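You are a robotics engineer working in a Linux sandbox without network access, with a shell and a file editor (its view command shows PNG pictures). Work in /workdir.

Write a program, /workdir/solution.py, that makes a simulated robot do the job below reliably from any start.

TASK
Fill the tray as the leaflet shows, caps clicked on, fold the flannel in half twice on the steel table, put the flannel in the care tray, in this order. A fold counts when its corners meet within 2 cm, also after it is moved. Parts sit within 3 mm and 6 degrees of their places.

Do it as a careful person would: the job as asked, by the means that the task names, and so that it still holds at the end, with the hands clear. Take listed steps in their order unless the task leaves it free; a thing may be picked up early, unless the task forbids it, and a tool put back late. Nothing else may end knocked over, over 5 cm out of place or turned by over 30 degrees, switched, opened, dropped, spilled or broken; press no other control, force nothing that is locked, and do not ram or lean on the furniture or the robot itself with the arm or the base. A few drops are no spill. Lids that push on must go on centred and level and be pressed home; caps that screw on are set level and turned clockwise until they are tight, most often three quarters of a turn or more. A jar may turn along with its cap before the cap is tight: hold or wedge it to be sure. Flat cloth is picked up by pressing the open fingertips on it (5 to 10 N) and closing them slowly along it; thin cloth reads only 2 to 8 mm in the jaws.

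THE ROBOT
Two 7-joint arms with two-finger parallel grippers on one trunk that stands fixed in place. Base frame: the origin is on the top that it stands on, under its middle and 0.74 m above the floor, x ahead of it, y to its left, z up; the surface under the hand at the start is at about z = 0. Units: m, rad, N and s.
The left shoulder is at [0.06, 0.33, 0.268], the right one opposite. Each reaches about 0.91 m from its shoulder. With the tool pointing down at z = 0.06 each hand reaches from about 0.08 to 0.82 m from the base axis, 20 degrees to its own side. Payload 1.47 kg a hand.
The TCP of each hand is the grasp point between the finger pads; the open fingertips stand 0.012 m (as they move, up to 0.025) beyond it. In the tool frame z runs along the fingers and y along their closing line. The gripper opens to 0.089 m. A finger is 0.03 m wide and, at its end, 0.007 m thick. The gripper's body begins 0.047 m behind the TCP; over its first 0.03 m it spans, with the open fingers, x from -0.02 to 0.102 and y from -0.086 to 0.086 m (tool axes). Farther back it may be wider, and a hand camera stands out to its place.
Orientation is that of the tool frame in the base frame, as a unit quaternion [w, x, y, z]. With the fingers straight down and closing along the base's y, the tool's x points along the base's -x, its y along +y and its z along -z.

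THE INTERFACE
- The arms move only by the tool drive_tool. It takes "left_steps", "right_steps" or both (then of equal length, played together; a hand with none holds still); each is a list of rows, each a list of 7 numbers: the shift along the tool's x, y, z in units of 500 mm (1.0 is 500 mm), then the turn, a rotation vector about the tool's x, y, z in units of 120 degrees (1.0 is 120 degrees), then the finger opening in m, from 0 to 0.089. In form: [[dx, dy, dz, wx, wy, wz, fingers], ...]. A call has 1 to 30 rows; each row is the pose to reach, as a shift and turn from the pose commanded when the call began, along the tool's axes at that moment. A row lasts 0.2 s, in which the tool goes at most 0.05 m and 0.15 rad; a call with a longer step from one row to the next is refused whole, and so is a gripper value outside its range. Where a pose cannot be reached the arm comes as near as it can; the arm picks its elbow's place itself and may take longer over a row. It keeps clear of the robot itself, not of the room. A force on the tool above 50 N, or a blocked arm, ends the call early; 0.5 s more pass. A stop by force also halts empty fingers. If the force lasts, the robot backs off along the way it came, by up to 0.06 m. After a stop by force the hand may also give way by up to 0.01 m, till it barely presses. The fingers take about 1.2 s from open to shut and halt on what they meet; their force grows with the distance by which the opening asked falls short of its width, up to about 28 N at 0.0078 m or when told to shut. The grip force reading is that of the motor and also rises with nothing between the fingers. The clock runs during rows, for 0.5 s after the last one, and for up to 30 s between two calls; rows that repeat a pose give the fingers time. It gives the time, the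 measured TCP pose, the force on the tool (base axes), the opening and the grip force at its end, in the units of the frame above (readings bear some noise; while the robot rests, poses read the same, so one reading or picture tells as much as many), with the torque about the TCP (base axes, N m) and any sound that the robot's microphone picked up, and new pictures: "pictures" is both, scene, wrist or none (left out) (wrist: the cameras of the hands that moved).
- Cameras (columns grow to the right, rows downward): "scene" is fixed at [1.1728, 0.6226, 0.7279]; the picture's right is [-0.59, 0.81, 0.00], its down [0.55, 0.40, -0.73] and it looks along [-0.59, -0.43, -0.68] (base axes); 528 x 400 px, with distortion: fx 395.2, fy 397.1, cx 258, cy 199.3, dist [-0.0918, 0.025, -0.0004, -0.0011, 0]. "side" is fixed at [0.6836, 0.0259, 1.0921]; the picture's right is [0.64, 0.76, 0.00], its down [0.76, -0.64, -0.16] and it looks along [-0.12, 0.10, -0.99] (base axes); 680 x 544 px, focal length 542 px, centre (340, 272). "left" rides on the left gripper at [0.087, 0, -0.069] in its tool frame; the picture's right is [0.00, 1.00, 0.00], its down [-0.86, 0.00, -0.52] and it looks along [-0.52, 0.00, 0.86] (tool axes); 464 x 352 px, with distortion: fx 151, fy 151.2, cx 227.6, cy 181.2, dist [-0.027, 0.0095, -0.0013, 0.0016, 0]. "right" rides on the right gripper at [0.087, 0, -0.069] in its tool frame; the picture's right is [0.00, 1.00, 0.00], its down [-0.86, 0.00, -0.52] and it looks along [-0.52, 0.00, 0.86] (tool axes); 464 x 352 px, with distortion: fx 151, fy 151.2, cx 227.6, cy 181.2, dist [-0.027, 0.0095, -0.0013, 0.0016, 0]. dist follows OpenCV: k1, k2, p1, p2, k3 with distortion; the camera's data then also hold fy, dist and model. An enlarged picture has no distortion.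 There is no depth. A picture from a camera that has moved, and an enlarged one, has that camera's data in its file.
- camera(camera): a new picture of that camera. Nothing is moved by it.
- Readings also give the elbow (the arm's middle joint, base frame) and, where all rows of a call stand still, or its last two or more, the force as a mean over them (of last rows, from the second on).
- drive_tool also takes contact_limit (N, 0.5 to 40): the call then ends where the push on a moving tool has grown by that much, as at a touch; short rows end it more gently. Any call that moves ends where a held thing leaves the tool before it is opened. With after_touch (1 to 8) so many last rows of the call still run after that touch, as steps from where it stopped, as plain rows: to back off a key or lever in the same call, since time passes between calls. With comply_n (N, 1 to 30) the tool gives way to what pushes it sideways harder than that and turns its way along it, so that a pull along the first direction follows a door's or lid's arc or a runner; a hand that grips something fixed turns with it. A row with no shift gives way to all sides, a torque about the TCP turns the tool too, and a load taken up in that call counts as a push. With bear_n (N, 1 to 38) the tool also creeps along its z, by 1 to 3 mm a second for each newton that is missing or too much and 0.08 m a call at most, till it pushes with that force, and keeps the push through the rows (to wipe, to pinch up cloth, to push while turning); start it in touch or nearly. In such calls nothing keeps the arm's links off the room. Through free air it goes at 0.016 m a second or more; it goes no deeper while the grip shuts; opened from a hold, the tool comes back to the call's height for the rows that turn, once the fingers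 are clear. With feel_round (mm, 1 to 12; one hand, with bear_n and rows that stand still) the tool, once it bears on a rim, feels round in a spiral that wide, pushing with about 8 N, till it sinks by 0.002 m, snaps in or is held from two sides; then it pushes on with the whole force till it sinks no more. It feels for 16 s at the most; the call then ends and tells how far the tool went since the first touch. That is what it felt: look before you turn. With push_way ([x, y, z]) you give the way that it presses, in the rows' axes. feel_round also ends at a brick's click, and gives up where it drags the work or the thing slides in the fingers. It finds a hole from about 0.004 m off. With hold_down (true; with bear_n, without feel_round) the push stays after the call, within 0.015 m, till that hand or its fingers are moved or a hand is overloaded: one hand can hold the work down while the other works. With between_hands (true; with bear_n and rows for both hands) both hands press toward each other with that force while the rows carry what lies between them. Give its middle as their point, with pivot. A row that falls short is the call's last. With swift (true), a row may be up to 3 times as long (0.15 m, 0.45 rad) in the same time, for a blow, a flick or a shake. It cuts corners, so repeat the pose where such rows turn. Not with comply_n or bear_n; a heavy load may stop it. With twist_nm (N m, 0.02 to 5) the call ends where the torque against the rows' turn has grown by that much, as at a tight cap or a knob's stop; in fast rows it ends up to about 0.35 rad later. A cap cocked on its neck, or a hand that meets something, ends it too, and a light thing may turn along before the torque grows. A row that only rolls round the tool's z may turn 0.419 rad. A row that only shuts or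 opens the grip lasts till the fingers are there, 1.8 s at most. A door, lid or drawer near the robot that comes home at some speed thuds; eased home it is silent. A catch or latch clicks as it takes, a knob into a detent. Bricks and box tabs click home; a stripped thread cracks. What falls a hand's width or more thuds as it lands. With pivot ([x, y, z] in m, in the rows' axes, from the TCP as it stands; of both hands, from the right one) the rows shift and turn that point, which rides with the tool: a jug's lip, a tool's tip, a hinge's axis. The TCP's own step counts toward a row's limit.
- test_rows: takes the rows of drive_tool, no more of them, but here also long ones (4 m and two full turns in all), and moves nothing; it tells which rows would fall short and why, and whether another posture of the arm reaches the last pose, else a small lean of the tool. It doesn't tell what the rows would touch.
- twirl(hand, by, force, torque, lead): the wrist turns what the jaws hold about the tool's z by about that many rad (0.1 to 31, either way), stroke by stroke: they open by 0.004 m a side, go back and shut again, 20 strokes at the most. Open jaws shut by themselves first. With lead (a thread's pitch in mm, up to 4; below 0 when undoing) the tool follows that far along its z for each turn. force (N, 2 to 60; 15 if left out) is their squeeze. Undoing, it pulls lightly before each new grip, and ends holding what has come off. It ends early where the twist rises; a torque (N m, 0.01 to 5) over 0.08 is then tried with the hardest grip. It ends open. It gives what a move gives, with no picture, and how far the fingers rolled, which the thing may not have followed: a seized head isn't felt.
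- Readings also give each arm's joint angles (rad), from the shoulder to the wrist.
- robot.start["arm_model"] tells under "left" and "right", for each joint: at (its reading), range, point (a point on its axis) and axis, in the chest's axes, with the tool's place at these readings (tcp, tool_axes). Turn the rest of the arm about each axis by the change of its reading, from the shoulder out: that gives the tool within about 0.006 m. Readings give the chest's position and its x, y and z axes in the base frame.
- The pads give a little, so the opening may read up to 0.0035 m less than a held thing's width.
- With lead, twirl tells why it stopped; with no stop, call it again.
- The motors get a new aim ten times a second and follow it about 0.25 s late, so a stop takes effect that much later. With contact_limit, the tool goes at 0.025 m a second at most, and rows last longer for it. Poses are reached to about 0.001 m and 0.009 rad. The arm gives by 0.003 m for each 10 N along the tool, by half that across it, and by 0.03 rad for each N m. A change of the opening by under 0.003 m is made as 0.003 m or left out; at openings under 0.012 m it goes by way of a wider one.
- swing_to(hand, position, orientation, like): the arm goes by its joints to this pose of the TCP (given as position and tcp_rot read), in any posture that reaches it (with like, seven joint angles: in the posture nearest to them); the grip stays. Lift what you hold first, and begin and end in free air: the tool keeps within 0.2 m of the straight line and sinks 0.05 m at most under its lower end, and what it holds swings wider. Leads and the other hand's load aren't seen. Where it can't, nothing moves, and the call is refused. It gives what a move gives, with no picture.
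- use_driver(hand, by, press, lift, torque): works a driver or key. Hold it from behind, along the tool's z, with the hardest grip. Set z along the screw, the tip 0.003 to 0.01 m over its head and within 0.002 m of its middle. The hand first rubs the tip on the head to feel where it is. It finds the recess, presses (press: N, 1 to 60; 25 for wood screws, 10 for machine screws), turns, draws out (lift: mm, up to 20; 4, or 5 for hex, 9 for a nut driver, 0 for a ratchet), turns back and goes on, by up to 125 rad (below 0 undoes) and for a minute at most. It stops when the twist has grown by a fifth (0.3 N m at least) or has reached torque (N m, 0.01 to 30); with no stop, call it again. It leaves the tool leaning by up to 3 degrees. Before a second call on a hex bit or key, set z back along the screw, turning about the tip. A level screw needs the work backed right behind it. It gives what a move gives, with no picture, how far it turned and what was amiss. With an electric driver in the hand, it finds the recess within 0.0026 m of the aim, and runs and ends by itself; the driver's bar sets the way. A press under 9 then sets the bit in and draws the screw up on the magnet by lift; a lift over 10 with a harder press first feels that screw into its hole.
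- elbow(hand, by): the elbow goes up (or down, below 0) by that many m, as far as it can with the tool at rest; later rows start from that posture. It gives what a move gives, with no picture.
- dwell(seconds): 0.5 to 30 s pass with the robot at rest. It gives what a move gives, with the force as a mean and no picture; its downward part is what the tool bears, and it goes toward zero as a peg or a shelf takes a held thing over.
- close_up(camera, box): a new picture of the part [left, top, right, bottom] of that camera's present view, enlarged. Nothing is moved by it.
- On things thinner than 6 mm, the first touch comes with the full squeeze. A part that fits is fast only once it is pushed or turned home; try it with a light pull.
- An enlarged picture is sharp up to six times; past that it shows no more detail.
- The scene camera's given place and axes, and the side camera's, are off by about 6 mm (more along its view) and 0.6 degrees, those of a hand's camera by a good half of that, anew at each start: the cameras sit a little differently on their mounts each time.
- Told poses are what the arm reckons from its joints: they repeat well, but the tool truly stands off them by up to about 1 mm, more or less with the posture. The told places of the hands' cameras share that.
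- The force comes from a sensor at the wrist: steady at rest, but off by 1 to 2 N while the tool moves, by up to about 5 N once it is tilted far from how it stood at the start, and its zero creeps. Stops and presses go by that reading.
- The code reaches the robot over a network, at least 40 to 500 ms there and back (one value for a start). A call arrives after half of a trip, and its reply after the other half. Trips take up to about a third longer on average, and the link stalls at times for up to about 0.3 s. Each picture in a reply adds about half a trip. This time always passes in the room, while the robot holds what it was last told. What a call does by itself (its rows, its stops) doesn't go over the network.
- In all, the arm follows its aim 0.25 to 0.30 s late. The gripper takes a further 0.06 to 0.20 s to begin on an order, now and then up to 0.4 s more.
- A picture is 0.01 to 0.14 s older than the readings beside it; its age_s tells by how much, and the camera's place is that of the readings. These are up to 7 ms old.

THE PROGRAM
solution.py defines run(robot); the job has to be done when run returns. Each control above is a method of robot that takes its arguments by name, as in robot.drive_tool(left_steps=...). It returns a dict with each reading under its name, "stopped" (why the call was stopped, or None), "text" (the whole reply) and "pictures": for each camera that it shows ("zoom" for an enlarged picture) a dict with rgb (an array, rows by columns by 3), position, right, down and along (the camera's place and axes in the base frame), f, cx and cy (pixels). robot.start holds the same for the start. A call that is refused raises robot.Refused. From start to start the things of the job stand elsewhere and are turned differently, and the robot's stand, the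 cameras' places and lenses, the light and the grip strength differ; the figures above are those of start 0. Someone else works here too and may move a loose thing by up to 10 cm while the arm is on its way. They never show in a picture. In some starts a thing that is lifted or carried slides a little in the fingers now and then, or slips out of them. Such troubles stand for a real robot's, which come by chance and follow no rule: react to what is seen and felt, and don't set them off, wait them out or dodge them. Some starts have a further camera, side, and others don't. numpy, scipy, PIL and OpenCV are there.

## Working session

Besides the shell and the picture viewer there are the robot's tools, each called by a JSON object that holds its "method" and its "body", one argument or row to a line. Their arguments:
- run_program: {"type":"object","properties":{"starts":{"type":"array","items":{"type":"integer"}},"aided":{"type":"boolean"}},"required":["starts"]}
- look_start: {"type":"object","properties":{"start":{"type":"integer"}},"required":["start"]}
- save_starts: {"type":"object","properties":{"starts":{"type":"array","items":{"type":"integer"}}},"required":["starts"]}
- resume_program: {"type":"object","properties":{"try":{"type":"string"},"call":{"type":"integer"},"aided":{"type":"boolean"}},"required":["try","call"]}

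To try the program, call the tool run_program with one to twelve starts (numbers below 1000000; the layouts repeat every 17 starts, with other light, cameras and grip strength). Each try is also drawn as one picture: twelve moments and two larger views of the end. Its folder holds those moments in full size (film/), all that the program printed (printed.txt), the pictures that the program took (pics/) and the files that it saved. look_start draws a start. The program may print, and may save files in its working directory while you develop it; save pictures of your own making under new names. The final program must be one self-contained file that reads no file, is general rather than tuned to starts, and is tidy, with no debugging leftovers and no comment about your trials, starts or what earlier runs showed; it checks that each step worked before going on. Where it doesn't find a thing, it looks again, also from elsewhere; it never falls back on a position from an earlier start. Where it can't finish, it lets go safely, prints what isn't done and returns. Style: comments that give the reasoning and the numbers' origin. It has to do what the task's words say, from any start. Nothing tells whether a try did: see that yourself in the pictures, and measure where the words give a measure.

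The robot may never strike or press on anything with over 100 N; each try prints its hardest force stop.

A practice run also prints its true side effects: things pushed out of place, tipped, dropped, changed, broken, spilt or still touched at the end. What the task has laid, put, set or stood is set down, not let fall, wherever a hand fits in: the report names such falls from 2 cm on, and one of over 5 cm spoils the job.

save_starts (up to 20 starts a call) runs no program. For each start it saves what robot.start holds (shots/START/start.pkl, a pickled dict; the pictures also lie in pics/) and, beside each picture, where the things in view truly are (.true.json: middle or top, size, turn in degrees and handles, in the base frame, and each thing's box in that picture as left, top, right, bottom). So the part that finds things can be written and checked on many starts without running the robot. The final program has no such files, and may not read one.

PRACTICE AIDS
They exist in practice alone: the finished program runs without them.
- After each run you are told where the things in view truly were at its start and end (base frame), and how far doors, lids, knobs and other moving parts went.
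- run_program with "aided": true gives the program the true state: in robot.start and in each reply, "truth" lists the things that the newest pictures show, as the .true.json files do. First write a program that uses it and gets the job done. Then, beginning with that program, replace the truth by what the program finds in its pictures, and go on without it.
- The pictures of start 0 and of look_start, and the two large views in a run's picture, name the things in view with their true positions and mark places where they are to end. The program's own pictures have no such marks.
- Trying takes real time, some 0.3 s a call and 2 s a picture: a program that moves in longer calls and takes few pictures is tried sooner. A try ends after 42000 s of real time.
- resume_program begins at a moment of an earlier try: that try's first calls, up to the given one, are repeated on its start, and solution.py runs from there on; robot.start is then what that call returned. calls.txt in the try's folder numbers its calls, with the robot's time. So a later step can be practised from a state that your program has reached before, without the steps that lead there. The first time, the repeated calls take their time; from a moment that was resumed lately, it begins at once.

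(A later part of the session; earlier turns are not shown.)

```bash
cd /workdir; ls -la w w/src; wc -l w/src/*
```

```text
w:
total 2444
drwxr-xr-x 3 agent agent    4096 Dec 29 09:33 .
drwxr-xr-x 7 agent agent    4096 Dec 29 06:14 ..
-rw-r--r-- 1 agent agent    2041 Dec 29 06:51 arm.py
-rw-r--r-- 1 agent agent     138 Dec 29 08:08 b6.sh
-rw-r--r-- 1 agent agent    1134 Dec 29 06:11 cam.py
-rw-r--r-- 1 agent agent    4472 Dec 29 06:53 cl0.py
-rw-r--r-- 1 agent agent    5303 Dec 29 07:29 cl1.py
-rw-r--r-- 1 agent agent    1522 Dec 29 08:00 col.py
-rw-r--r-- 1 agent agent    1525 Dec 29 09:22 dat.py
-rw-r--r-- 1 agent agent    1177 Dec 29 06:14 e1.py
-rw-r--r-- 1 agent agent    1834 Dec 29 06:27 e2.py
-rw-r--r-- 1 agent agent    1932 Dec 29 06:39 e3.py
-rw-r--r-- 1 agent agent    2276 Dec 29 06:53 e4.py
-rw-r--r-- 1 agent agent    3102 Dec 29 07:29 e5.py
-rw-r--r-- 1 agent agent    9068 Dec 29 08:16 e6.py
-rw-r--r-- 1 agent agent    2784 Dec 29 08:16 fake.py
-rw-r--r-- 1 agent agent     811 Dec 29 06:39 keys.py
-rw-r--r-- 1 agent agent     147 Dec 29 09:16 lg.sh
-rw-r--r-- 1 agent agent    5784 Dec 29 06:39 lib0.py
-rw-r--r-- 1 agent agent 1258750 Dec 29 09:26 m1.png
-rw-r--r-- 1 agent agent 1096899 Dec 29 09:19 m2.png
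-rw-r--r-- 1 agent agent     780 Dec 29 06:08 mont.py
-rw-r--r-- 1 agent agent    1548 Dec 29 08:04 post.py
-rw-r--r-- 1 agent agent    1549 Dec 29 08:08 post2.py
-rw-r--r-- 1 agent agent    2434 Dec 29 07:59 ring.py
drwxr-xr-x 2 agent agent    4096 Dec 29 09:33 src
-rw-r--r-- 1 agent agent     205 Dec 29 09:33 sub.py
-rw-r--r-- 1 agent agent    1750 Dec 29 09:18 t1.py
-rw-r--r-- 1 agent agent    2240 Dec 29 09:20 t2.py
-rw-r--r-- 1 agent agent    2004 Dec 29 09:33 t3.py
-rw-r--r-- 1 agent agent    1371 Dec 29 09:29 t4.py
-rw-r--r-- 1 agent agent     921 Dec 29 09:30 t5.py

w/src:
total 88
drwxr-xr-x 2 agent agent  4096 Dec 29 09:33 .
drwxr-xr-x 3 agent agent  4096 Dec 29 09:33 ..
-rw-r--r-- 1 agent agent  4136 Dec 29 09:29 a_head.py
-rw-r--r-- 1 agent agent  6639 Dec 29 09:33 b_arms.py
-rw-r--r-- 1 agent agent  9512 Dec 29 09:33 c_view.py
-rw-r--r-- 1 agent agent  8571 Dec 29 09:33 d_things.py
-rw-r--r-- 1 agent agent  7476 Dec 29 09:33 d_tscene.py
-rw-r--r-- 1 agent agent  2763 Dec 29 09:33 e_pilot.py
-rw-r--r-- 1 agent agent  7669 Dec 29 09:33 e_scout.py
-rw-r--r-- 1 agent agent 18104 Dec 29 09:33 f_tray.py
  123 w/src/a_head.py
  133 w/src/b_arms.py
  195 w/src/c_view.py
  183 w/src/d_things.py
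  136 w/src/d_tscene.py
   58 w/src/e_pilot.py
  152 w/src/e_scout.py
  326 w/src/f_tray.py
 1306 total
```

```bash
cd /workdir; cat w/src/a_head.py w/src/b_arms.py
```

```text
"""Fill the care tray, cap the bottles, fold the flannel twice and lay it in the tray.

The leaflet shows each bottle in the socket that is ringed in its colour, and then
each cap on the bottle of its colour.  The left hand does that work and its camera
does the looking; the right hand joins in for the flannel.

A pose is [x, y, z, yaw, pitch, roll, opening].  Yaw is the heading of the hand's
camera side, and a positive pitch leans the fingers toward that side.  In a pose
that is asked for, KEEP leaves a value as it is.  Units are m, rad and N.
"""
from dataclasses import dataclass, field, replace
from functools import cached_property

import cv2
import numpy as np
from scipy.ndimage import gaussian_filter, maximum_filter
from scipy.optimize import least_squares
from scipy.spatial import cKDTree
from scipy.spatial.transform import Rotation

rad = np.radians
KEEP = np.nan
UP = np.array([0.0, 0.0, 1.0])
FLAT = np.eye(3)[:2]
SQUARE = np.array([[-1.0, -1], [1, -1], [1, 1], [-1, 1]])

# The robot, from its description.
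HANDS = ("left", "right")
SHOULDER = {"left": np.array([0.06, 0.33, 0.268]), "right": np.array([0.06, -0.33, 0.268])}
CAMERA_AT = np.array([0.087, 0.0, -0.069])
CAMERA_AXES = np.array([[0, 1, 0], [-0.8557, 0, -0.5174], [-0.5174, 0, 0.8557]])
WIDE = 0.089

# The tray, measured in its own frame: x runs along the row of sockets.
TRAY_HALF = np.array([0.125, 0.1375])
DECK_Z = 0.035  # with the rings on it
FLOOR_Z = 0.004
SEAT_Z = 0.012  # the bottom of a socket
ROW_Y = -0.109
BAY_Y = 0.0275
BAY_HALF = np.array([0.12, 0.105])
SOCKET_X = {"orange": -0.0940, "blue": -0.0483, "white": -0.0005, "yellow": 0.0513, "red": 0.0970}
RING_EDGES = (0.0008, 0.0041)  # a ring's inner and outer edge, beyond its bottle's radius

# The parts, measured in close pictures: a bottle's radius, height, neck radius and
# shoulder height, and its cap's radius and height.
SIZES = {
    "orange": (0.015, 0.084, 0.009, 0.066, 0.015, 0.026),
    "blue": (0.013, 0.072, 0.007, 0.056, 0.013, 0.024),
    "white": (0.019, 0.052, 0.016, 0.044, 0.020, 0.016),
    "yellow": (0.017, 0.066, 0.013, 0.056, 0.017, 0.018),
    "red": (0.011, 0.076, 0.008, 0.064, 0.012, 0.020),
}

# Hue (middle, half width, in degrees) and least saturation of each colour.
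HUES = {
    "red": (2, 12, 0.35),
    "orange": (24, 10, 0.40),
    "yellow": (50, 15, 0.40),
    "green": (115, 40, 0.14),
    "teal": (176, 17, 0.22),
    "blue": (222, 16, 0.38),
}


class Trouble(Exception):
    """A step did not work."""


def unit(vector):
    return vector / np.maximum(np.linalg.norm(vector, axis=-1, keepdims=True), 1e-12)


def way(angle):
    return np.stack([np.cos(angle), np.sin(angle)], -1)


def heading(vector):
    return np.arctan2(vector[1], vector[0])


def across(vector):
    """The vector turned a quarter to the left."""
    return np.stack([-vector[..., 1], vector[..., 0]], -1)


def nearest_turn(angle, near, period=2 * np.pi):
    """The angle, plus the multiple of period that brings it closest to near."""
    return near + (angle - near + period / 2) % period - period / 2


def at_height(points, z):
    points = np.asarray(points, float)[..., :2]
    return np.concatenate([points, np.broadcast_to(z, points.shape[:-1])[..., None]], -1)


def grid(*axes):
    return np.stack(np.meshgrid(*axes, indexing="ij"), -1).reshape(-1, len(axes))


def span(reach, step):
    count = int(round(reach / step))
    return np.arange(-count, count + 1) * step


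def opened(mask, size):
    """A mask without what is thinner than this many cells."""
    return cv2.morphologyEx(mask.astype(np.uint8), cv2.MORPH_OPEN, np.ones((size, size), np.uint8)) > 0


def tool_axes(yaw, pitch=0.0, roll=0.0):
    down = Rotation.from_euler("z", yaw).as_matrix() * [1, -1, -1]
    return down @ Rotation.from_euler("YX", [pitch, roll]).as_matrix()


def azimuth(hand, point):
    return heading(np.asarray(point)[:2] - SHOULDER[hand][:2])


def tip_length(opening):
    """How far the fingertips stand beyond the TCP; they swing forward as they shut."""
    return np.interp(opening, [0, 0.03, 0.05, 0.07, WIDE], [0.025, 0.0248, 0.0227, 0.0185, 0.012])


# ---------------------------------------------------------------- moving


class Arms:
    """The robot's controls, with poses in the base frame and the newest readings."""

    def __init__(self, robot):
        self.robot = robot
        self.now = dict(robot.start)
        self.heard = []
        self.opening = {hand: min(WIDE, robot.start[hand + "_width"]) for hand in HANDS}

    def call(self, control, **arguments):
        reply = getattr(self.robot, control)(**arguments)
        self.now.update(reply)
        self.heard += reply.get("heard", "").replace(",", " ").split()
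        return reply

    def position(self, hand):
        return np.array(self.now[hand + "_position"], float)

    def axes(self, hand):
        return Rotation.from_quat(np.roll(self.now[hand + "_tcp_rot"], -1)).as_matrix()

    def joints(self, hand):
        return np.array(self.now[hand + "_joint angles"], float)

    def width(self, hand):
        return self.now[hand + "_width"]

    def pose(self, hand):
        """The present pose, with the yaw unwound as the last joint has it."""
        axes, position = self.axes(hand), self.position(hand)
        wound = azimuth(hand, position) + self.joints(hand)[6] * (1 if hand == "left" else -1)
        yaw = nearest_turn(np.arctan2(axes[0, 1], -axes[1, 1]), wound)
        pitch, roll, _ = Rotation.from_matrix(tool_axes(yaw).T @ axes).as_euler("YXZ")
        return np.array([*position, yaw, pitch, roll, self.opening[hand]])

    def rows(self, paths, step):
        """Each hand's list of poses, cut into rows along straight lines and in step."""
        rows = {hand: [self.pose(hand)] for hand in paths}
        for goals in zip(*paths.values()):
            legs = [np.nan_to_num(np.array(goal, float) - rows[hand][-1]) for hand, goal in zip(paths, goals)]
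            need = max(max(np.linalg.norm(leg[:3]) / step, np.abs(leg[3:6]).sum() / 0.14) for leg in legs)
            count = max(1, int(np.ceil(need)))
            for hand, leg in zip(paths, legs):
                rows[hand] += list(rows[hand][-1] + np.outer(np.arange(1, count + 1) / count, leg))
        return {hand: np.array(poses[1:]) for hand, poses in rows.items()}

    def move(self, paths, step=0.045, **options):
        """Take each hand through its poses.  Only a contact_limit may end that early."""
        rows = self.rows(paths, step)
        while True:
            # A call has 30 rows at most, and its turn must stay under half a circle.
            count = min(30, *(np.sum(np.cumprod(np.abs(poses[:, 3] - self.pose(hand)[3]) < 2.7))
                              for hand, poses in rows.items()))
            steps = {hand + "_steps": self.steps(hand, poses[:count]) for hand, poses in rows.items()}
            reply = self.call("drive_tool", **steps, **options)
            for hand, poses in rows.items():
                self.opening[hand] = poses[count - 1, 6]
                rows[hand] = poses[count:]
            if reply["stopped"] and "contact_limit" not in options:
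                raise Trouble(reply["stopped"])
            if reply["stopped"] or not len(rows[hand]):
                return reply

    def steps(self, hand, poses):
        """Poses as the rows of drive_tool: shifts in 0.5 m and turns in 120 degrees."""
        position, axes = self.position(hand), self.axes(hand)
        return [np.r_[(pose[:3] - position) @ axes / 0.5,
                      Rotation.from_matrix(axes.T @ tool_axes(*pose[3:6])).as_rotvec() / rad(120),
                      np.clip(pose[6], 0, WIDE)].tolist() for pose in poses]

    def to(self, hand, xy=(KEEP, KEEP), z=KEEP, yaw=KEEP, pitch=KEEP, roll=KEEP, opening=KEEP, **options):
        return self.move({hand: [[*xy[:2], z, yaw, pitch, roll, opening]]}, **options)

    def fingers(self, hands, opening):
        for hand in hands:
            self.opening[hand] = opening
        return self.call("drive_tool", **{hand + "_steps": [[0, 0, 0, 0, 0, 0, opening]] for hand in hands})

    def links(self, hand, joints):
        """The TCP, the tool's axes and each joint's point and axis, by the robot's arm model."""
        model = self.robot.start["arm_model"][hand]
        turn, shift = np.eye(3), np.array(self.robot.start["chest position"], float)
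        points, axes = np.array(model["point"]), unit(np.array(model["axis"]))
        for i, angle in enumerate(joints - model["at"]):
            own = turn @ cv2.Rodrigues(axes[i] * angle)[0]
            shift = shift + (turn - own) @ points[i]
            turn = own
            points[i], axes[i] = turn @ points[i] + shift, turn @ axes[i]
        return turn @ model["tcp"] + shift, turn @ np.array(model["tool_axes"]).T, points, axes

    def solve(self, hand, joints, pose, free=slice(None), rounds=2):
        """The joint angles for a pose, by the least change of the free joints."""
        joints = np.array(joints)
        for _ in range(rounds):
            position, turned, points, axes = self.links(hand, joints)
            miss = np.r_[pose[:3] - position, cv2.Rodrigues(tool_axes(*pose[3:6]) @ turned.T)[0].ravel()]
            rates = np.c_[np.cross(axes, position - points), axes][free].T
            change = rates.T @ np.linalg.solve(rates @ rates.T + 1e-4 * np.eye(6), miss)
            joints[free] += change / max(1.0, np.abs(change).max() / 0.4)
        return joints

    def foresee(self, hand, joints, path):
        """The joint angles along a path: the robot, too, changes its joints as little as it can."""
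        course = [joints]
        for pose in self.rows({hand: path}, 0.045)[hand]:
            course.append(self.solve(hand, course[-1], pose))
        return course

    def twisted(self, hand, twist):
        """Joint angles for the present pose, elbow up, with the upper arm twisted by this much."""
        pose, side = self.pose(hand), 1 if hand == "left" else -1
        toward = azimuth(hand, pose)
        joints = np.array([-side * toward, 0.3, 0, 1.8, 0, 1.0, side * (pose[3] - toward)])
        for share in (0, 0.5, 1):
            joints[2] = share * twist
            joints = self.solve(hand, joints, pose, [0, 1, 3, 4, 5, 6], 8)
        return joints

    def swing(self, hand, joints):
        """Change to this posture with the tool where it is; tells whether the robot did."""
        try:
            reply = self.call("swing_to", hand=hand, position=self.now[hand + "_position"],
                              orientation=self.now[hand + "_tcp_rot"], like=joints.tolist())
        except self.robot.Refused:
            return False
        if reply["stopped"]:
            raise Trouble(reply["stopped"])
        return True
```

```bash
cd /workdir; cat w/src/c_view.py w/src/d_things.py
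```

```text
# ---------------------------------------------------------------- pictures


class View:
    """A hand camera's picture with its geometry.

    tool is the TCP, the tool's axes and the opening when it was taken; mount is the
    shift and the turn (tool axes) by which the camera truly sits off its told place.
    """

    def __init__(self, picture, tool, mount):
        self.picture, self.tool = picture, tool
        self.rgb = np.asarray(picture["rgb"], np.float32)
        self.size = np.array(self.rgb.shape[1::-1])
        self.focal = np.array([picture["f"], picture.get("fy", picture["f"])])
        self.centre = np.array([picture["cx"], picture["cy"]])
        self.gradients = {}
        self.set_mount(mount)

    def set_mount(self, mount):
        axes = self.tool[1]
        turn = Rotation.from_rotvec(axes @ mount[3:]).as_matrix()
        self.eye = self.picture["position"] + axes @ mount[:3]
        self.frame = turn @ np.array([self.picture[name] for name in ("right", "down", "along")]).T

    def project(self, points):
        seen = (points - self.eye) @ self.frame
        flat = seen[..., :2] / np.maximum(seen[..., 2:], 1e-3)
        if self.picture.get("dist") is not None:
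            k1, k2, p1, p2, _ = self.picture["dist"]
            square = np.sum(flat ** 2, -1, keepdims=True)
            flat = flat * (1 + k1 * square + k2 * square ** 2 + 2 * (flat @ [p2, p1])[..., None]) + square * [p2, p1]
        return flat * self.focal + self.centre

    def pixel(self, point):
        """The size of one pixel at this point."""
        return max((point - self.eye) @ self.frame[:, 2], 0.03) / self.focal[0]

    def sample(self, image, points):
        """The image's values where these points show, and zero outside it."""
        where = self.project(points).astype(np.float32)
        rows = where.reshape(-1, where.shape[-2], 2)
        parts = [cv2.remap(image, rows[i:i + 30000], None, cv2.INTER_LINEAR) for i in range(0, len(rows), 30000)]
        return np.concatenate(parts).reshape(where.shape[:-1] + image.shape[2:])

    def shows(self, points):
        """Which points are in the picture and not behind the gripper."""
        where = self.project(points)
        position, axes, opening = self.tool
        eye, rays = (self.eye - position) @ axes, (points - self.eye) @ axes
        # The gripper's body cuts off the view 65 degrees from the fingers' way.
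        free = np.all((where > 2) & (where < self.size - 3), -1) & (rays[..., 2] > -0.47 * rays[..., 0])
        for side in (-0.016, 0.0, 0.016):
            share = (side - eye[0]) / np.minimum(rays[..., 0], -1e-6)
            out = np.abs(eye[1] + share * rays[..., 1]) - opening / 2
            back = tip_length(opening) + 0.002 - eye[2] - share * rays[..., 2]
            free &= (share > 1) | (back < 0) | (out < -0.0015) | (out > 0.012 + 0.7 * back)
        return free

    @cached_property
    def hsv(self):
        return cv2.split(cv2.cvtColor(cv2.GaussianBlur(self.rgb, (0, 0), 0.7) / 255, cv2.COLOR_RGB2HSV))

    @cached_property
    def colours(self):
        """For each colour, how well each pixel fits it, from 0 to 1."""
        hue, saturation, value = self.hsv
        lit = np.clip((value - 0.05) / 0.05, 0, 1)
        maps = {}
        for name, (middle, half, least) in HUES.items():
            off = np.abs((hue - middle + 180) % 360 - 180)
            maps[name] = np.clip((half - off) / 4 + 0.5, 0, 1) * np.clip((saturation / least - 1) * 3 + 0.5, 0, 1) * lit
        # Warm light tints white, and the steel is a darker white.
        maps["white"] = np.clip((0.4 - saturation) / 0.1, 0, 1) * value
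        return maps

    def edges(self, blur):
        """The colour gradient's outer product (xx, xy, yy); roots even out light and shade."""
        if blur not in self.gradients:
            soft = cv2.GaussianBlur(np.sqrt(self.rgb / 255), (0, 0), blur)
            dx, dy = (cv2.Sobel(soft, cv2.CV_32F, *order, scale=blur / 3.2) for order in ((1, 0), (0, 1)))
            self.gradients[blur] = np.dstack([(a * b).sum(2) for a, b in ((dx, dx), (dx, dy), (dy, dy))])
        return self.gradients[blur]

    def match(self, outline, moves=0.0, leeway=0.0):
        """How well each point of an outline (points, tangents), so moved, lies on an edge: 0 to 1."""
        points, tangents = outline
        x, y = unit(self.project(points + 1e-3 * tangents) - self.project(points)).astype(np.float32).T
        # The outlines themselves are true to about 0.5 mm.
        edges = self.edges(max(1, round(0.7 * max(leeway, 0.0005) / self.pixel(points.mean(0)))))
        xx, xy, yy = np.moveaxis(self.sample(edges, points + moves), -1, 0)
        along = np.maximum(x * x * xx + 2 * x * y * xy + y * y * yy, 0)
        over = np.sqrt(np.maximum(xx + yy - along, 0))
        # An edge of 0.15 counts half, so one bright edge cannot outweigh many faint ones.
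        return np.maximum(over - np.sqrt(along), 0) / (over + 0.15)


def circle(centre, radius, axis=UP):
    """Points 2 mm apart on a circle, and its tangents there."""
    first = unit(np.cross(axis, [0.6, 0.8, 0] if abs(axis[2]) > 0.5 else UP))
    angles = np.linspace(0, 2 * np.pi, int(np.pi * radius / 0.001) + 1)[1:]
    spokes = way(angles) @ np.array([first, np.cross(axis, first)])
    return centre + radius * spokes, np.cross(axis, spokes)


def line(start, end, step=0.002):
    """Points along a line, and its direction at each."""
    points = np.linspace(start, end, int(np.linalg.norm(end - start) / step) + 2)[1:-1]
    return points, unit(end - start) + 0 * points


def polygon(corners, step):
    return joined([line(a, b, step) for a, b in zip(corners, np.roll(corners, -1, 0))])


def joined(outlines):
    return tuple(np.concatenate(arrays) for arrays in zip(*outlines))


def hidden(points, eye, screens):
    """Which points have one of the screens (things that can tell what they hold) before them."""
    rays = points[:, None] + unit(eye - points)[:, None] * np.geomspace(0.001, 0.12, 30)[:, None]
    return np.any([np.zeros(len(points), bool), *(screen.holds(rays).any(1) for screen in screens)], 0)


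def sight(view, outline, screens=()):
    """A view with the part of an outline that it shows."""
    seen = view.shows(outline[0])
    seen[seen] = ~hidden(outline[0][seen], view.eye, screens)
    return view, (outline[0][seen], outline[1][seen])


def fit(sights, reach, shifts=FLAT, turns=(), pivot=0.0, lever=1.0, finest=0.0):
    """Lay outlines on the edges in their views, from coarse to fine.

    They move together along the shifts and round the turns (axes through the pivot), by
    about reach; a turn counts as the way it makes at the lever.  Gives the shift, the
    turn as a rotation vector, and the match of every point.
    """
    sights = [(view, outline) for view, outline in sights if len(outline[0])]
    if not sights:
        return np.zeros(3), np.zeros(3), np.zeros(1)
    fields = [np.array([shift + 0 * points for shift in shifts]
                       + [np.cross(axis, points - pivot) / lever for axis in turns]) for _, (points, _) in sights]
    pixel = min(view.pixel(points.mean(0)) for view, (points, _) in sights)
    best = np.zeros(len(shifts) + len(turns))
    step = max(reach / {2: 12, 3: 6}.get(len(best), 2), min(pixel, reach / 2), finest)
    while True:
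        trials = best + grid(*[span(reach, step)] * len(best))
        matches = np.hstack([view.match(outline, np.tensordot(trials, field, 1), step)
                             for (view, outline), field in zip(sights, fields)])
        index = matches.sum(1).argmax()
        best = trials[index]
        if step <= max(0.3 * pixel, finest):
            turn = best[len(shifts):] @ np.reshape(turns, (-1, 3)) / lever
            return best[:len(shifts)] @ np.array(shifts), turn, matches[index]
        reach, step = step, step / 2


class Eyes:
    """The left hand's camera."""

    def __init__(self, arms):
        self.arms = arms
        self.mount = np.zeros(6)

    def view(self, picture):
        arms = self.arms
        return View(picture, (arms.position("left"), arms.axes("left"), arms.width("left")), self.mount)

    def whole(self):
        return self.view(self.arms.call("camera", camera="left")["pictures"]["left"])

    def enlarged(self, box):
        box = np.round(box).astype(int).tolist()
        return self.view(self.arms.call("close_up", camera="left", box=box)["pictures"]["zoom"])

    def expected(self):
        """The geometry of a picture taken now, without taking one."""
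        position, axes = self.arms.position("left"), self.arms.axes("left")
        right, down, along = CAMERA_AXES @ axes.T
        return self.view(dict(self.arms.robot.start["pictures"]["left"], position=position + axes @ CAMERA_AT,
                              right=right, down=down, along=along))

    def close(self, points, margin):
        """An enlarged picture that holds these points, with a margin round them."""
        view, points = self.expected(), np.atleast_2d(points)
        where = view.project(np.concatenate([points + margin * side for side in np.r_[view.frame.T, -view.frame.T]]))
        low, high = np.clip(where.min(0), 0, view.size), np.clip(where.max(0), 0, view.size)
        # More than six times shows no more detail.
        half = np.clip(np.max((high - low) / view.size), 1 / 6, 1) * view.size / 2
        middle = np.clip((low + high) / 2, half, view.size - half)
        return self.enlarged(np.r_[middle - half, middle + half])


# ---------------------------------------------------------------- the things on the table


@dataclass(frozen=True, eq=False)
class Part:
    """A bottle or a cap.  base is the middle of the end that is meant to be down."""
    colour: str
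    kind: str
    base: np.ndarray = field(default_factory=lambda: np.zeros(3))
    axis: np.ndarray = field(default_factory=lambda: UP)

    def __str__(self):
        return f"{self.colour} {self.kind}"

    @property
    def radius(self):
        return SIZES[self.colour][0 if self.kind == "bottle" else 4]

    @property
    def height(self):
        return SIZES[self.colour][1 if self.kind == "bottle" else 5]

    @property
    def top(self):
        return self.base + self.height * self.axis

    @property
    def middle(self):
        return self.base + self.height / 2 * self.axis

    @property
    def upright(self):
        return self.axis[2] > np.cos(rad(20))

    @cached_property
    def rims(self):
        """Radius and height of each circle that shows as an edge, from the base up."""
        r, high, (neck, shoulder) = self.radius, self.height, SIZES[self.colour][2:4]
        if self.kind == "cap":
            return np.array([(neck + 0.0006, 0), (r, 0.0014), (r - 0.0002, high - 0.0002)])
        label = [] if self.colour == "white" else [(r, shoulder - 0.0266), (r, shoulder - 0.0066)]
        return np.array([(r, 0.001), *label, (r, shoulder - 0.0008), (neck, shoulder - 0.0003),
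                         (neck, high - 0.0014), (neck - 0.0012, high - 0.0002)])

    def own(self, points):
        """How far the points lie out from its axis, and up along it."""
        along = (points - self.base) @ self.axis
        return np.linalg.norm(points - self.base - along[..., None] * self.axis, axis=-1), along

    def holds(self, points):
        out, along = self.own(points)
        return out < np.interp(along + 0.0002, self.rims[:, 1], self.rims[:, 0], 0, 0) - 0.0003

    def distance(self, points):
        out, along = self.own(points)
        return np.maximum(out - self.radius, np.abs(along - self.height / 2) - self.height / 2)

    def overlaps(self, other):
        core = np.linspace(self.base, self.top, 7)[1:-1]
        return other.distance(core).min() < 0.004

    def sight(self, view, screens=()):
        """Its rims and side lines that show in a view, past itself and the screens."""
        lines = [circle(self.base + z * self.axis, r, self.axis) for r, z in self.rims]
        toward = np.cross(self.axis, np.cross(view.eye - self.base, self.axis))
        for (r, low), (upper, high) in zip(self.rims, self.rims[1:]):
            grazing = r / max(np.linalg.norm(toward), 1e-6)
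            if abs(r - upper) < 0.0005 and grazing < 1:
                for side in (-1, 1):
                    spoke = grazing * unit(toward) + side * np.sqrt(1 - grazing ** 2) * np.cross(self.axis, unit(toward))
                    lines.append(line(*(self.base + r * spoke + z * self.axis for z in (low, high))))
        return sight(view, joined(lines), [self, *screens])

    def moved(self, shift, turn=np.zeros(3)):
        axis = Rotation.from_rotvec(turn).apply(self.axis)
        return replace(self, base=self.middle + shift - self.height / 2 * axis, axis=axis)

    def fitted(self, views, reach, screens=(), shifts=FLAT, turns=(), finest=0.0):
        """The match of every outline point, and itself as laid on the edges in these views."""
        shift, turn, match = fit([self.sight(view, screens) for view in views], reach, shifts, turns,
                                 self.middle, max(self.height / 2, 0.02), finest)
        return match, self.moved(shift, turn)

    def tint(self, views, screens=()):
        """How much of what should show in its colour does."""
        r, (neck, shoulder) = self.radius, SIZES[self.colour][2:4]
        bands = ([(r, 0.008), (r, 0.02), ((r + neck) / 2, shoulder)] if self.kind == "bottle"
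                 else [(r, self.height / 2), (0.6 * r, self.height)])
        skin = joined([circle(self.base + z * self.axis, radius, self.axis) for radius, z in bands])
        shown = [sight(view, skin, [self, *screens])[1][0] for view in views]
        values = [view.sample(view.colours[self.colour], points) for view, points in zip(views, shown) if len(points)]
        return np.concatenate(values).mean() if values else 0.0


@dataclass
class Frame:
    """A place on the table with a heading."""
    xy: np.ndarray
    yaw: float

    def to_base(self, points):
        points = np.array(points, float)
        points[..., :2] = self.xy + points[..., :1] * way(self.yaw) + points[..., 1:2] * across(way(self.yaw))
        return points

    def to_own(self, points):
        points = np.array(points, float)
        points[..., :2] = (points[..., :2] - self.xy) @ np.array([way(self.yaw), across(way(self.yaw))]).T
        return points

    def fitted(self, sights, reach, lever, finest=0.0):
        """The mean match, and itself as shifted and turned till the outlines lie on the edges."""
        shift, turn, match = fit(sights, reach, FLAT, [UP], at_height(self.xy, 0), lever, finest)
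        return match.mean(), replace(self, xy=self.xy + shift[:2], yaw=self.yaw + turn[2])


class Tray(Frame):
    def socket(self, colour, z=DECK_Z):
        return self.to_base([SOCKET_X[colour], ROW_Y, z])

    def ring(self, colour):
        return joined([circle(self.socket(colour), SIZES[colour][0] + edge) for edge in RING_EDGES])

    def outline(self):
        rims = [polygon(self.to_base(at_height(corners, DECK_Z)), 0.008)
                for corners in (SQUARE * TRAY_HALF, SQUARE * BAY_HALF + [0, BAY_Y])]
        return joined(rims + [tuple(array[::3] for array in self.ring(colour)) for colour in SOCKET_X])

    def distance(self, points):
        """The gap to its walls, or four times the gap to what is level, which may come closer."""
        own = self.to_own(points)
        outside = np.maximum(np.max(np.abs(own[..., :2]) - TRAY_HALF, -1), 4 * (own[..., 2] - DECK_Z))
        in_bay = np.minimum(np.min(BAY_HALF - np.abs(own[..., :2] - [0, BAY_Y]), -1), 4 * (own[..., 2] - FLOOR_Z))
        return np.maximum(outside, in_bay)

    def holds(self, points):
        return self.distance(points) < -0.0003


class Leaflet(Frame):
    """An A3 board that leans back on a prop; its frame is at the middle of its foot."""
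    HALF, LENGTH = 0.21, 0.297
    SLOPE = unit(np.array([0, 0.134, 0.265]))

    def face(self, x, up):
        return self.to_base(np.multiply.outer(x, [1, 0, 0]) + np.multiply.outer(up, self.SLOPE))

    def outline(self, step):
        return polygon(self.face(SQUARE[:, 0] * self.HALF, (SQUARE[:, 1] > 0) * self.LENGTH), step)

    def distance(self, points):
        own = self.to_own(points)
        nearest = self.face(np.clip(own[..., 0], -self.HALF, self.HALF), np.clip(own @ self.SLOPE, 0, self.LENGTH))
        return np.linalg.norm(points - nearest, axis=-1)


def hand_points(opening):
    """Points on the underside of the gripper and its camera, in the tool frame."""
    tip, inner = tip_length(opening), opening / 2
    # A finger is 0.007 thick at its end and thickens in two steps toward its knuckle.
    finger = np.concatenate([grid(span(0.016, 0.008), np.linspace(inner, inner + thick, 3), [z])
                             for z, thick in ((tip, 0.008), (tip - 0.012, 0.016), (tip - 0.04, 0.03))])
    return np.concatenate([finger, finger * [1, -1, 1],
                           grid(span(0.02, 0.02), span(0.086, 0.0143), [-0.047]),
                           grid(np.linspace(0.06, 0.105, 4), span(0.025, 0.0125), [-0.047]),
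                           grid(np.linspace(-0.045, 0.06, 6), span(0.075, 0.025), [-0.077, -0.15]),
                           grid(span(0.045, 0.045), span(0.045, 0.045), [-0.11, -0.19, -0.23, -0.27])])


def reachable(hand, position, axes):
    """Whether the arm has this pose with both its elbow and its wrist well bent."""
    # The wrist bends 0.247 behind the TCP and 0.076 aside; the links to it are 0.298 and 0.351 long.
    wrist = position - 0.247 * axes[:, 2] - SHOULDER[hand]
    wrist -= 0.076 * unit(wrist - (wrist @ axes[:, 2]) * axes[:, 2])
    length = np.linalg.norm(wrist)
    if not 0.15 < length < 0.625:
        return False
    # The forearm's axis lies 0.22 rad steeper than its link.
    slope = np.arcsin(wrist[2] / length) - np.arccos((length ** 2 + 0.351 ** 2 - 0.298 ** 2) / (0.702 * length)) - 0.22
    forearm = np.append(np.cos(slope) * unit(wrist[:2]), np.sin(slope))
    return forearm @ axes[:, 2] < np.cos(0.4)
```

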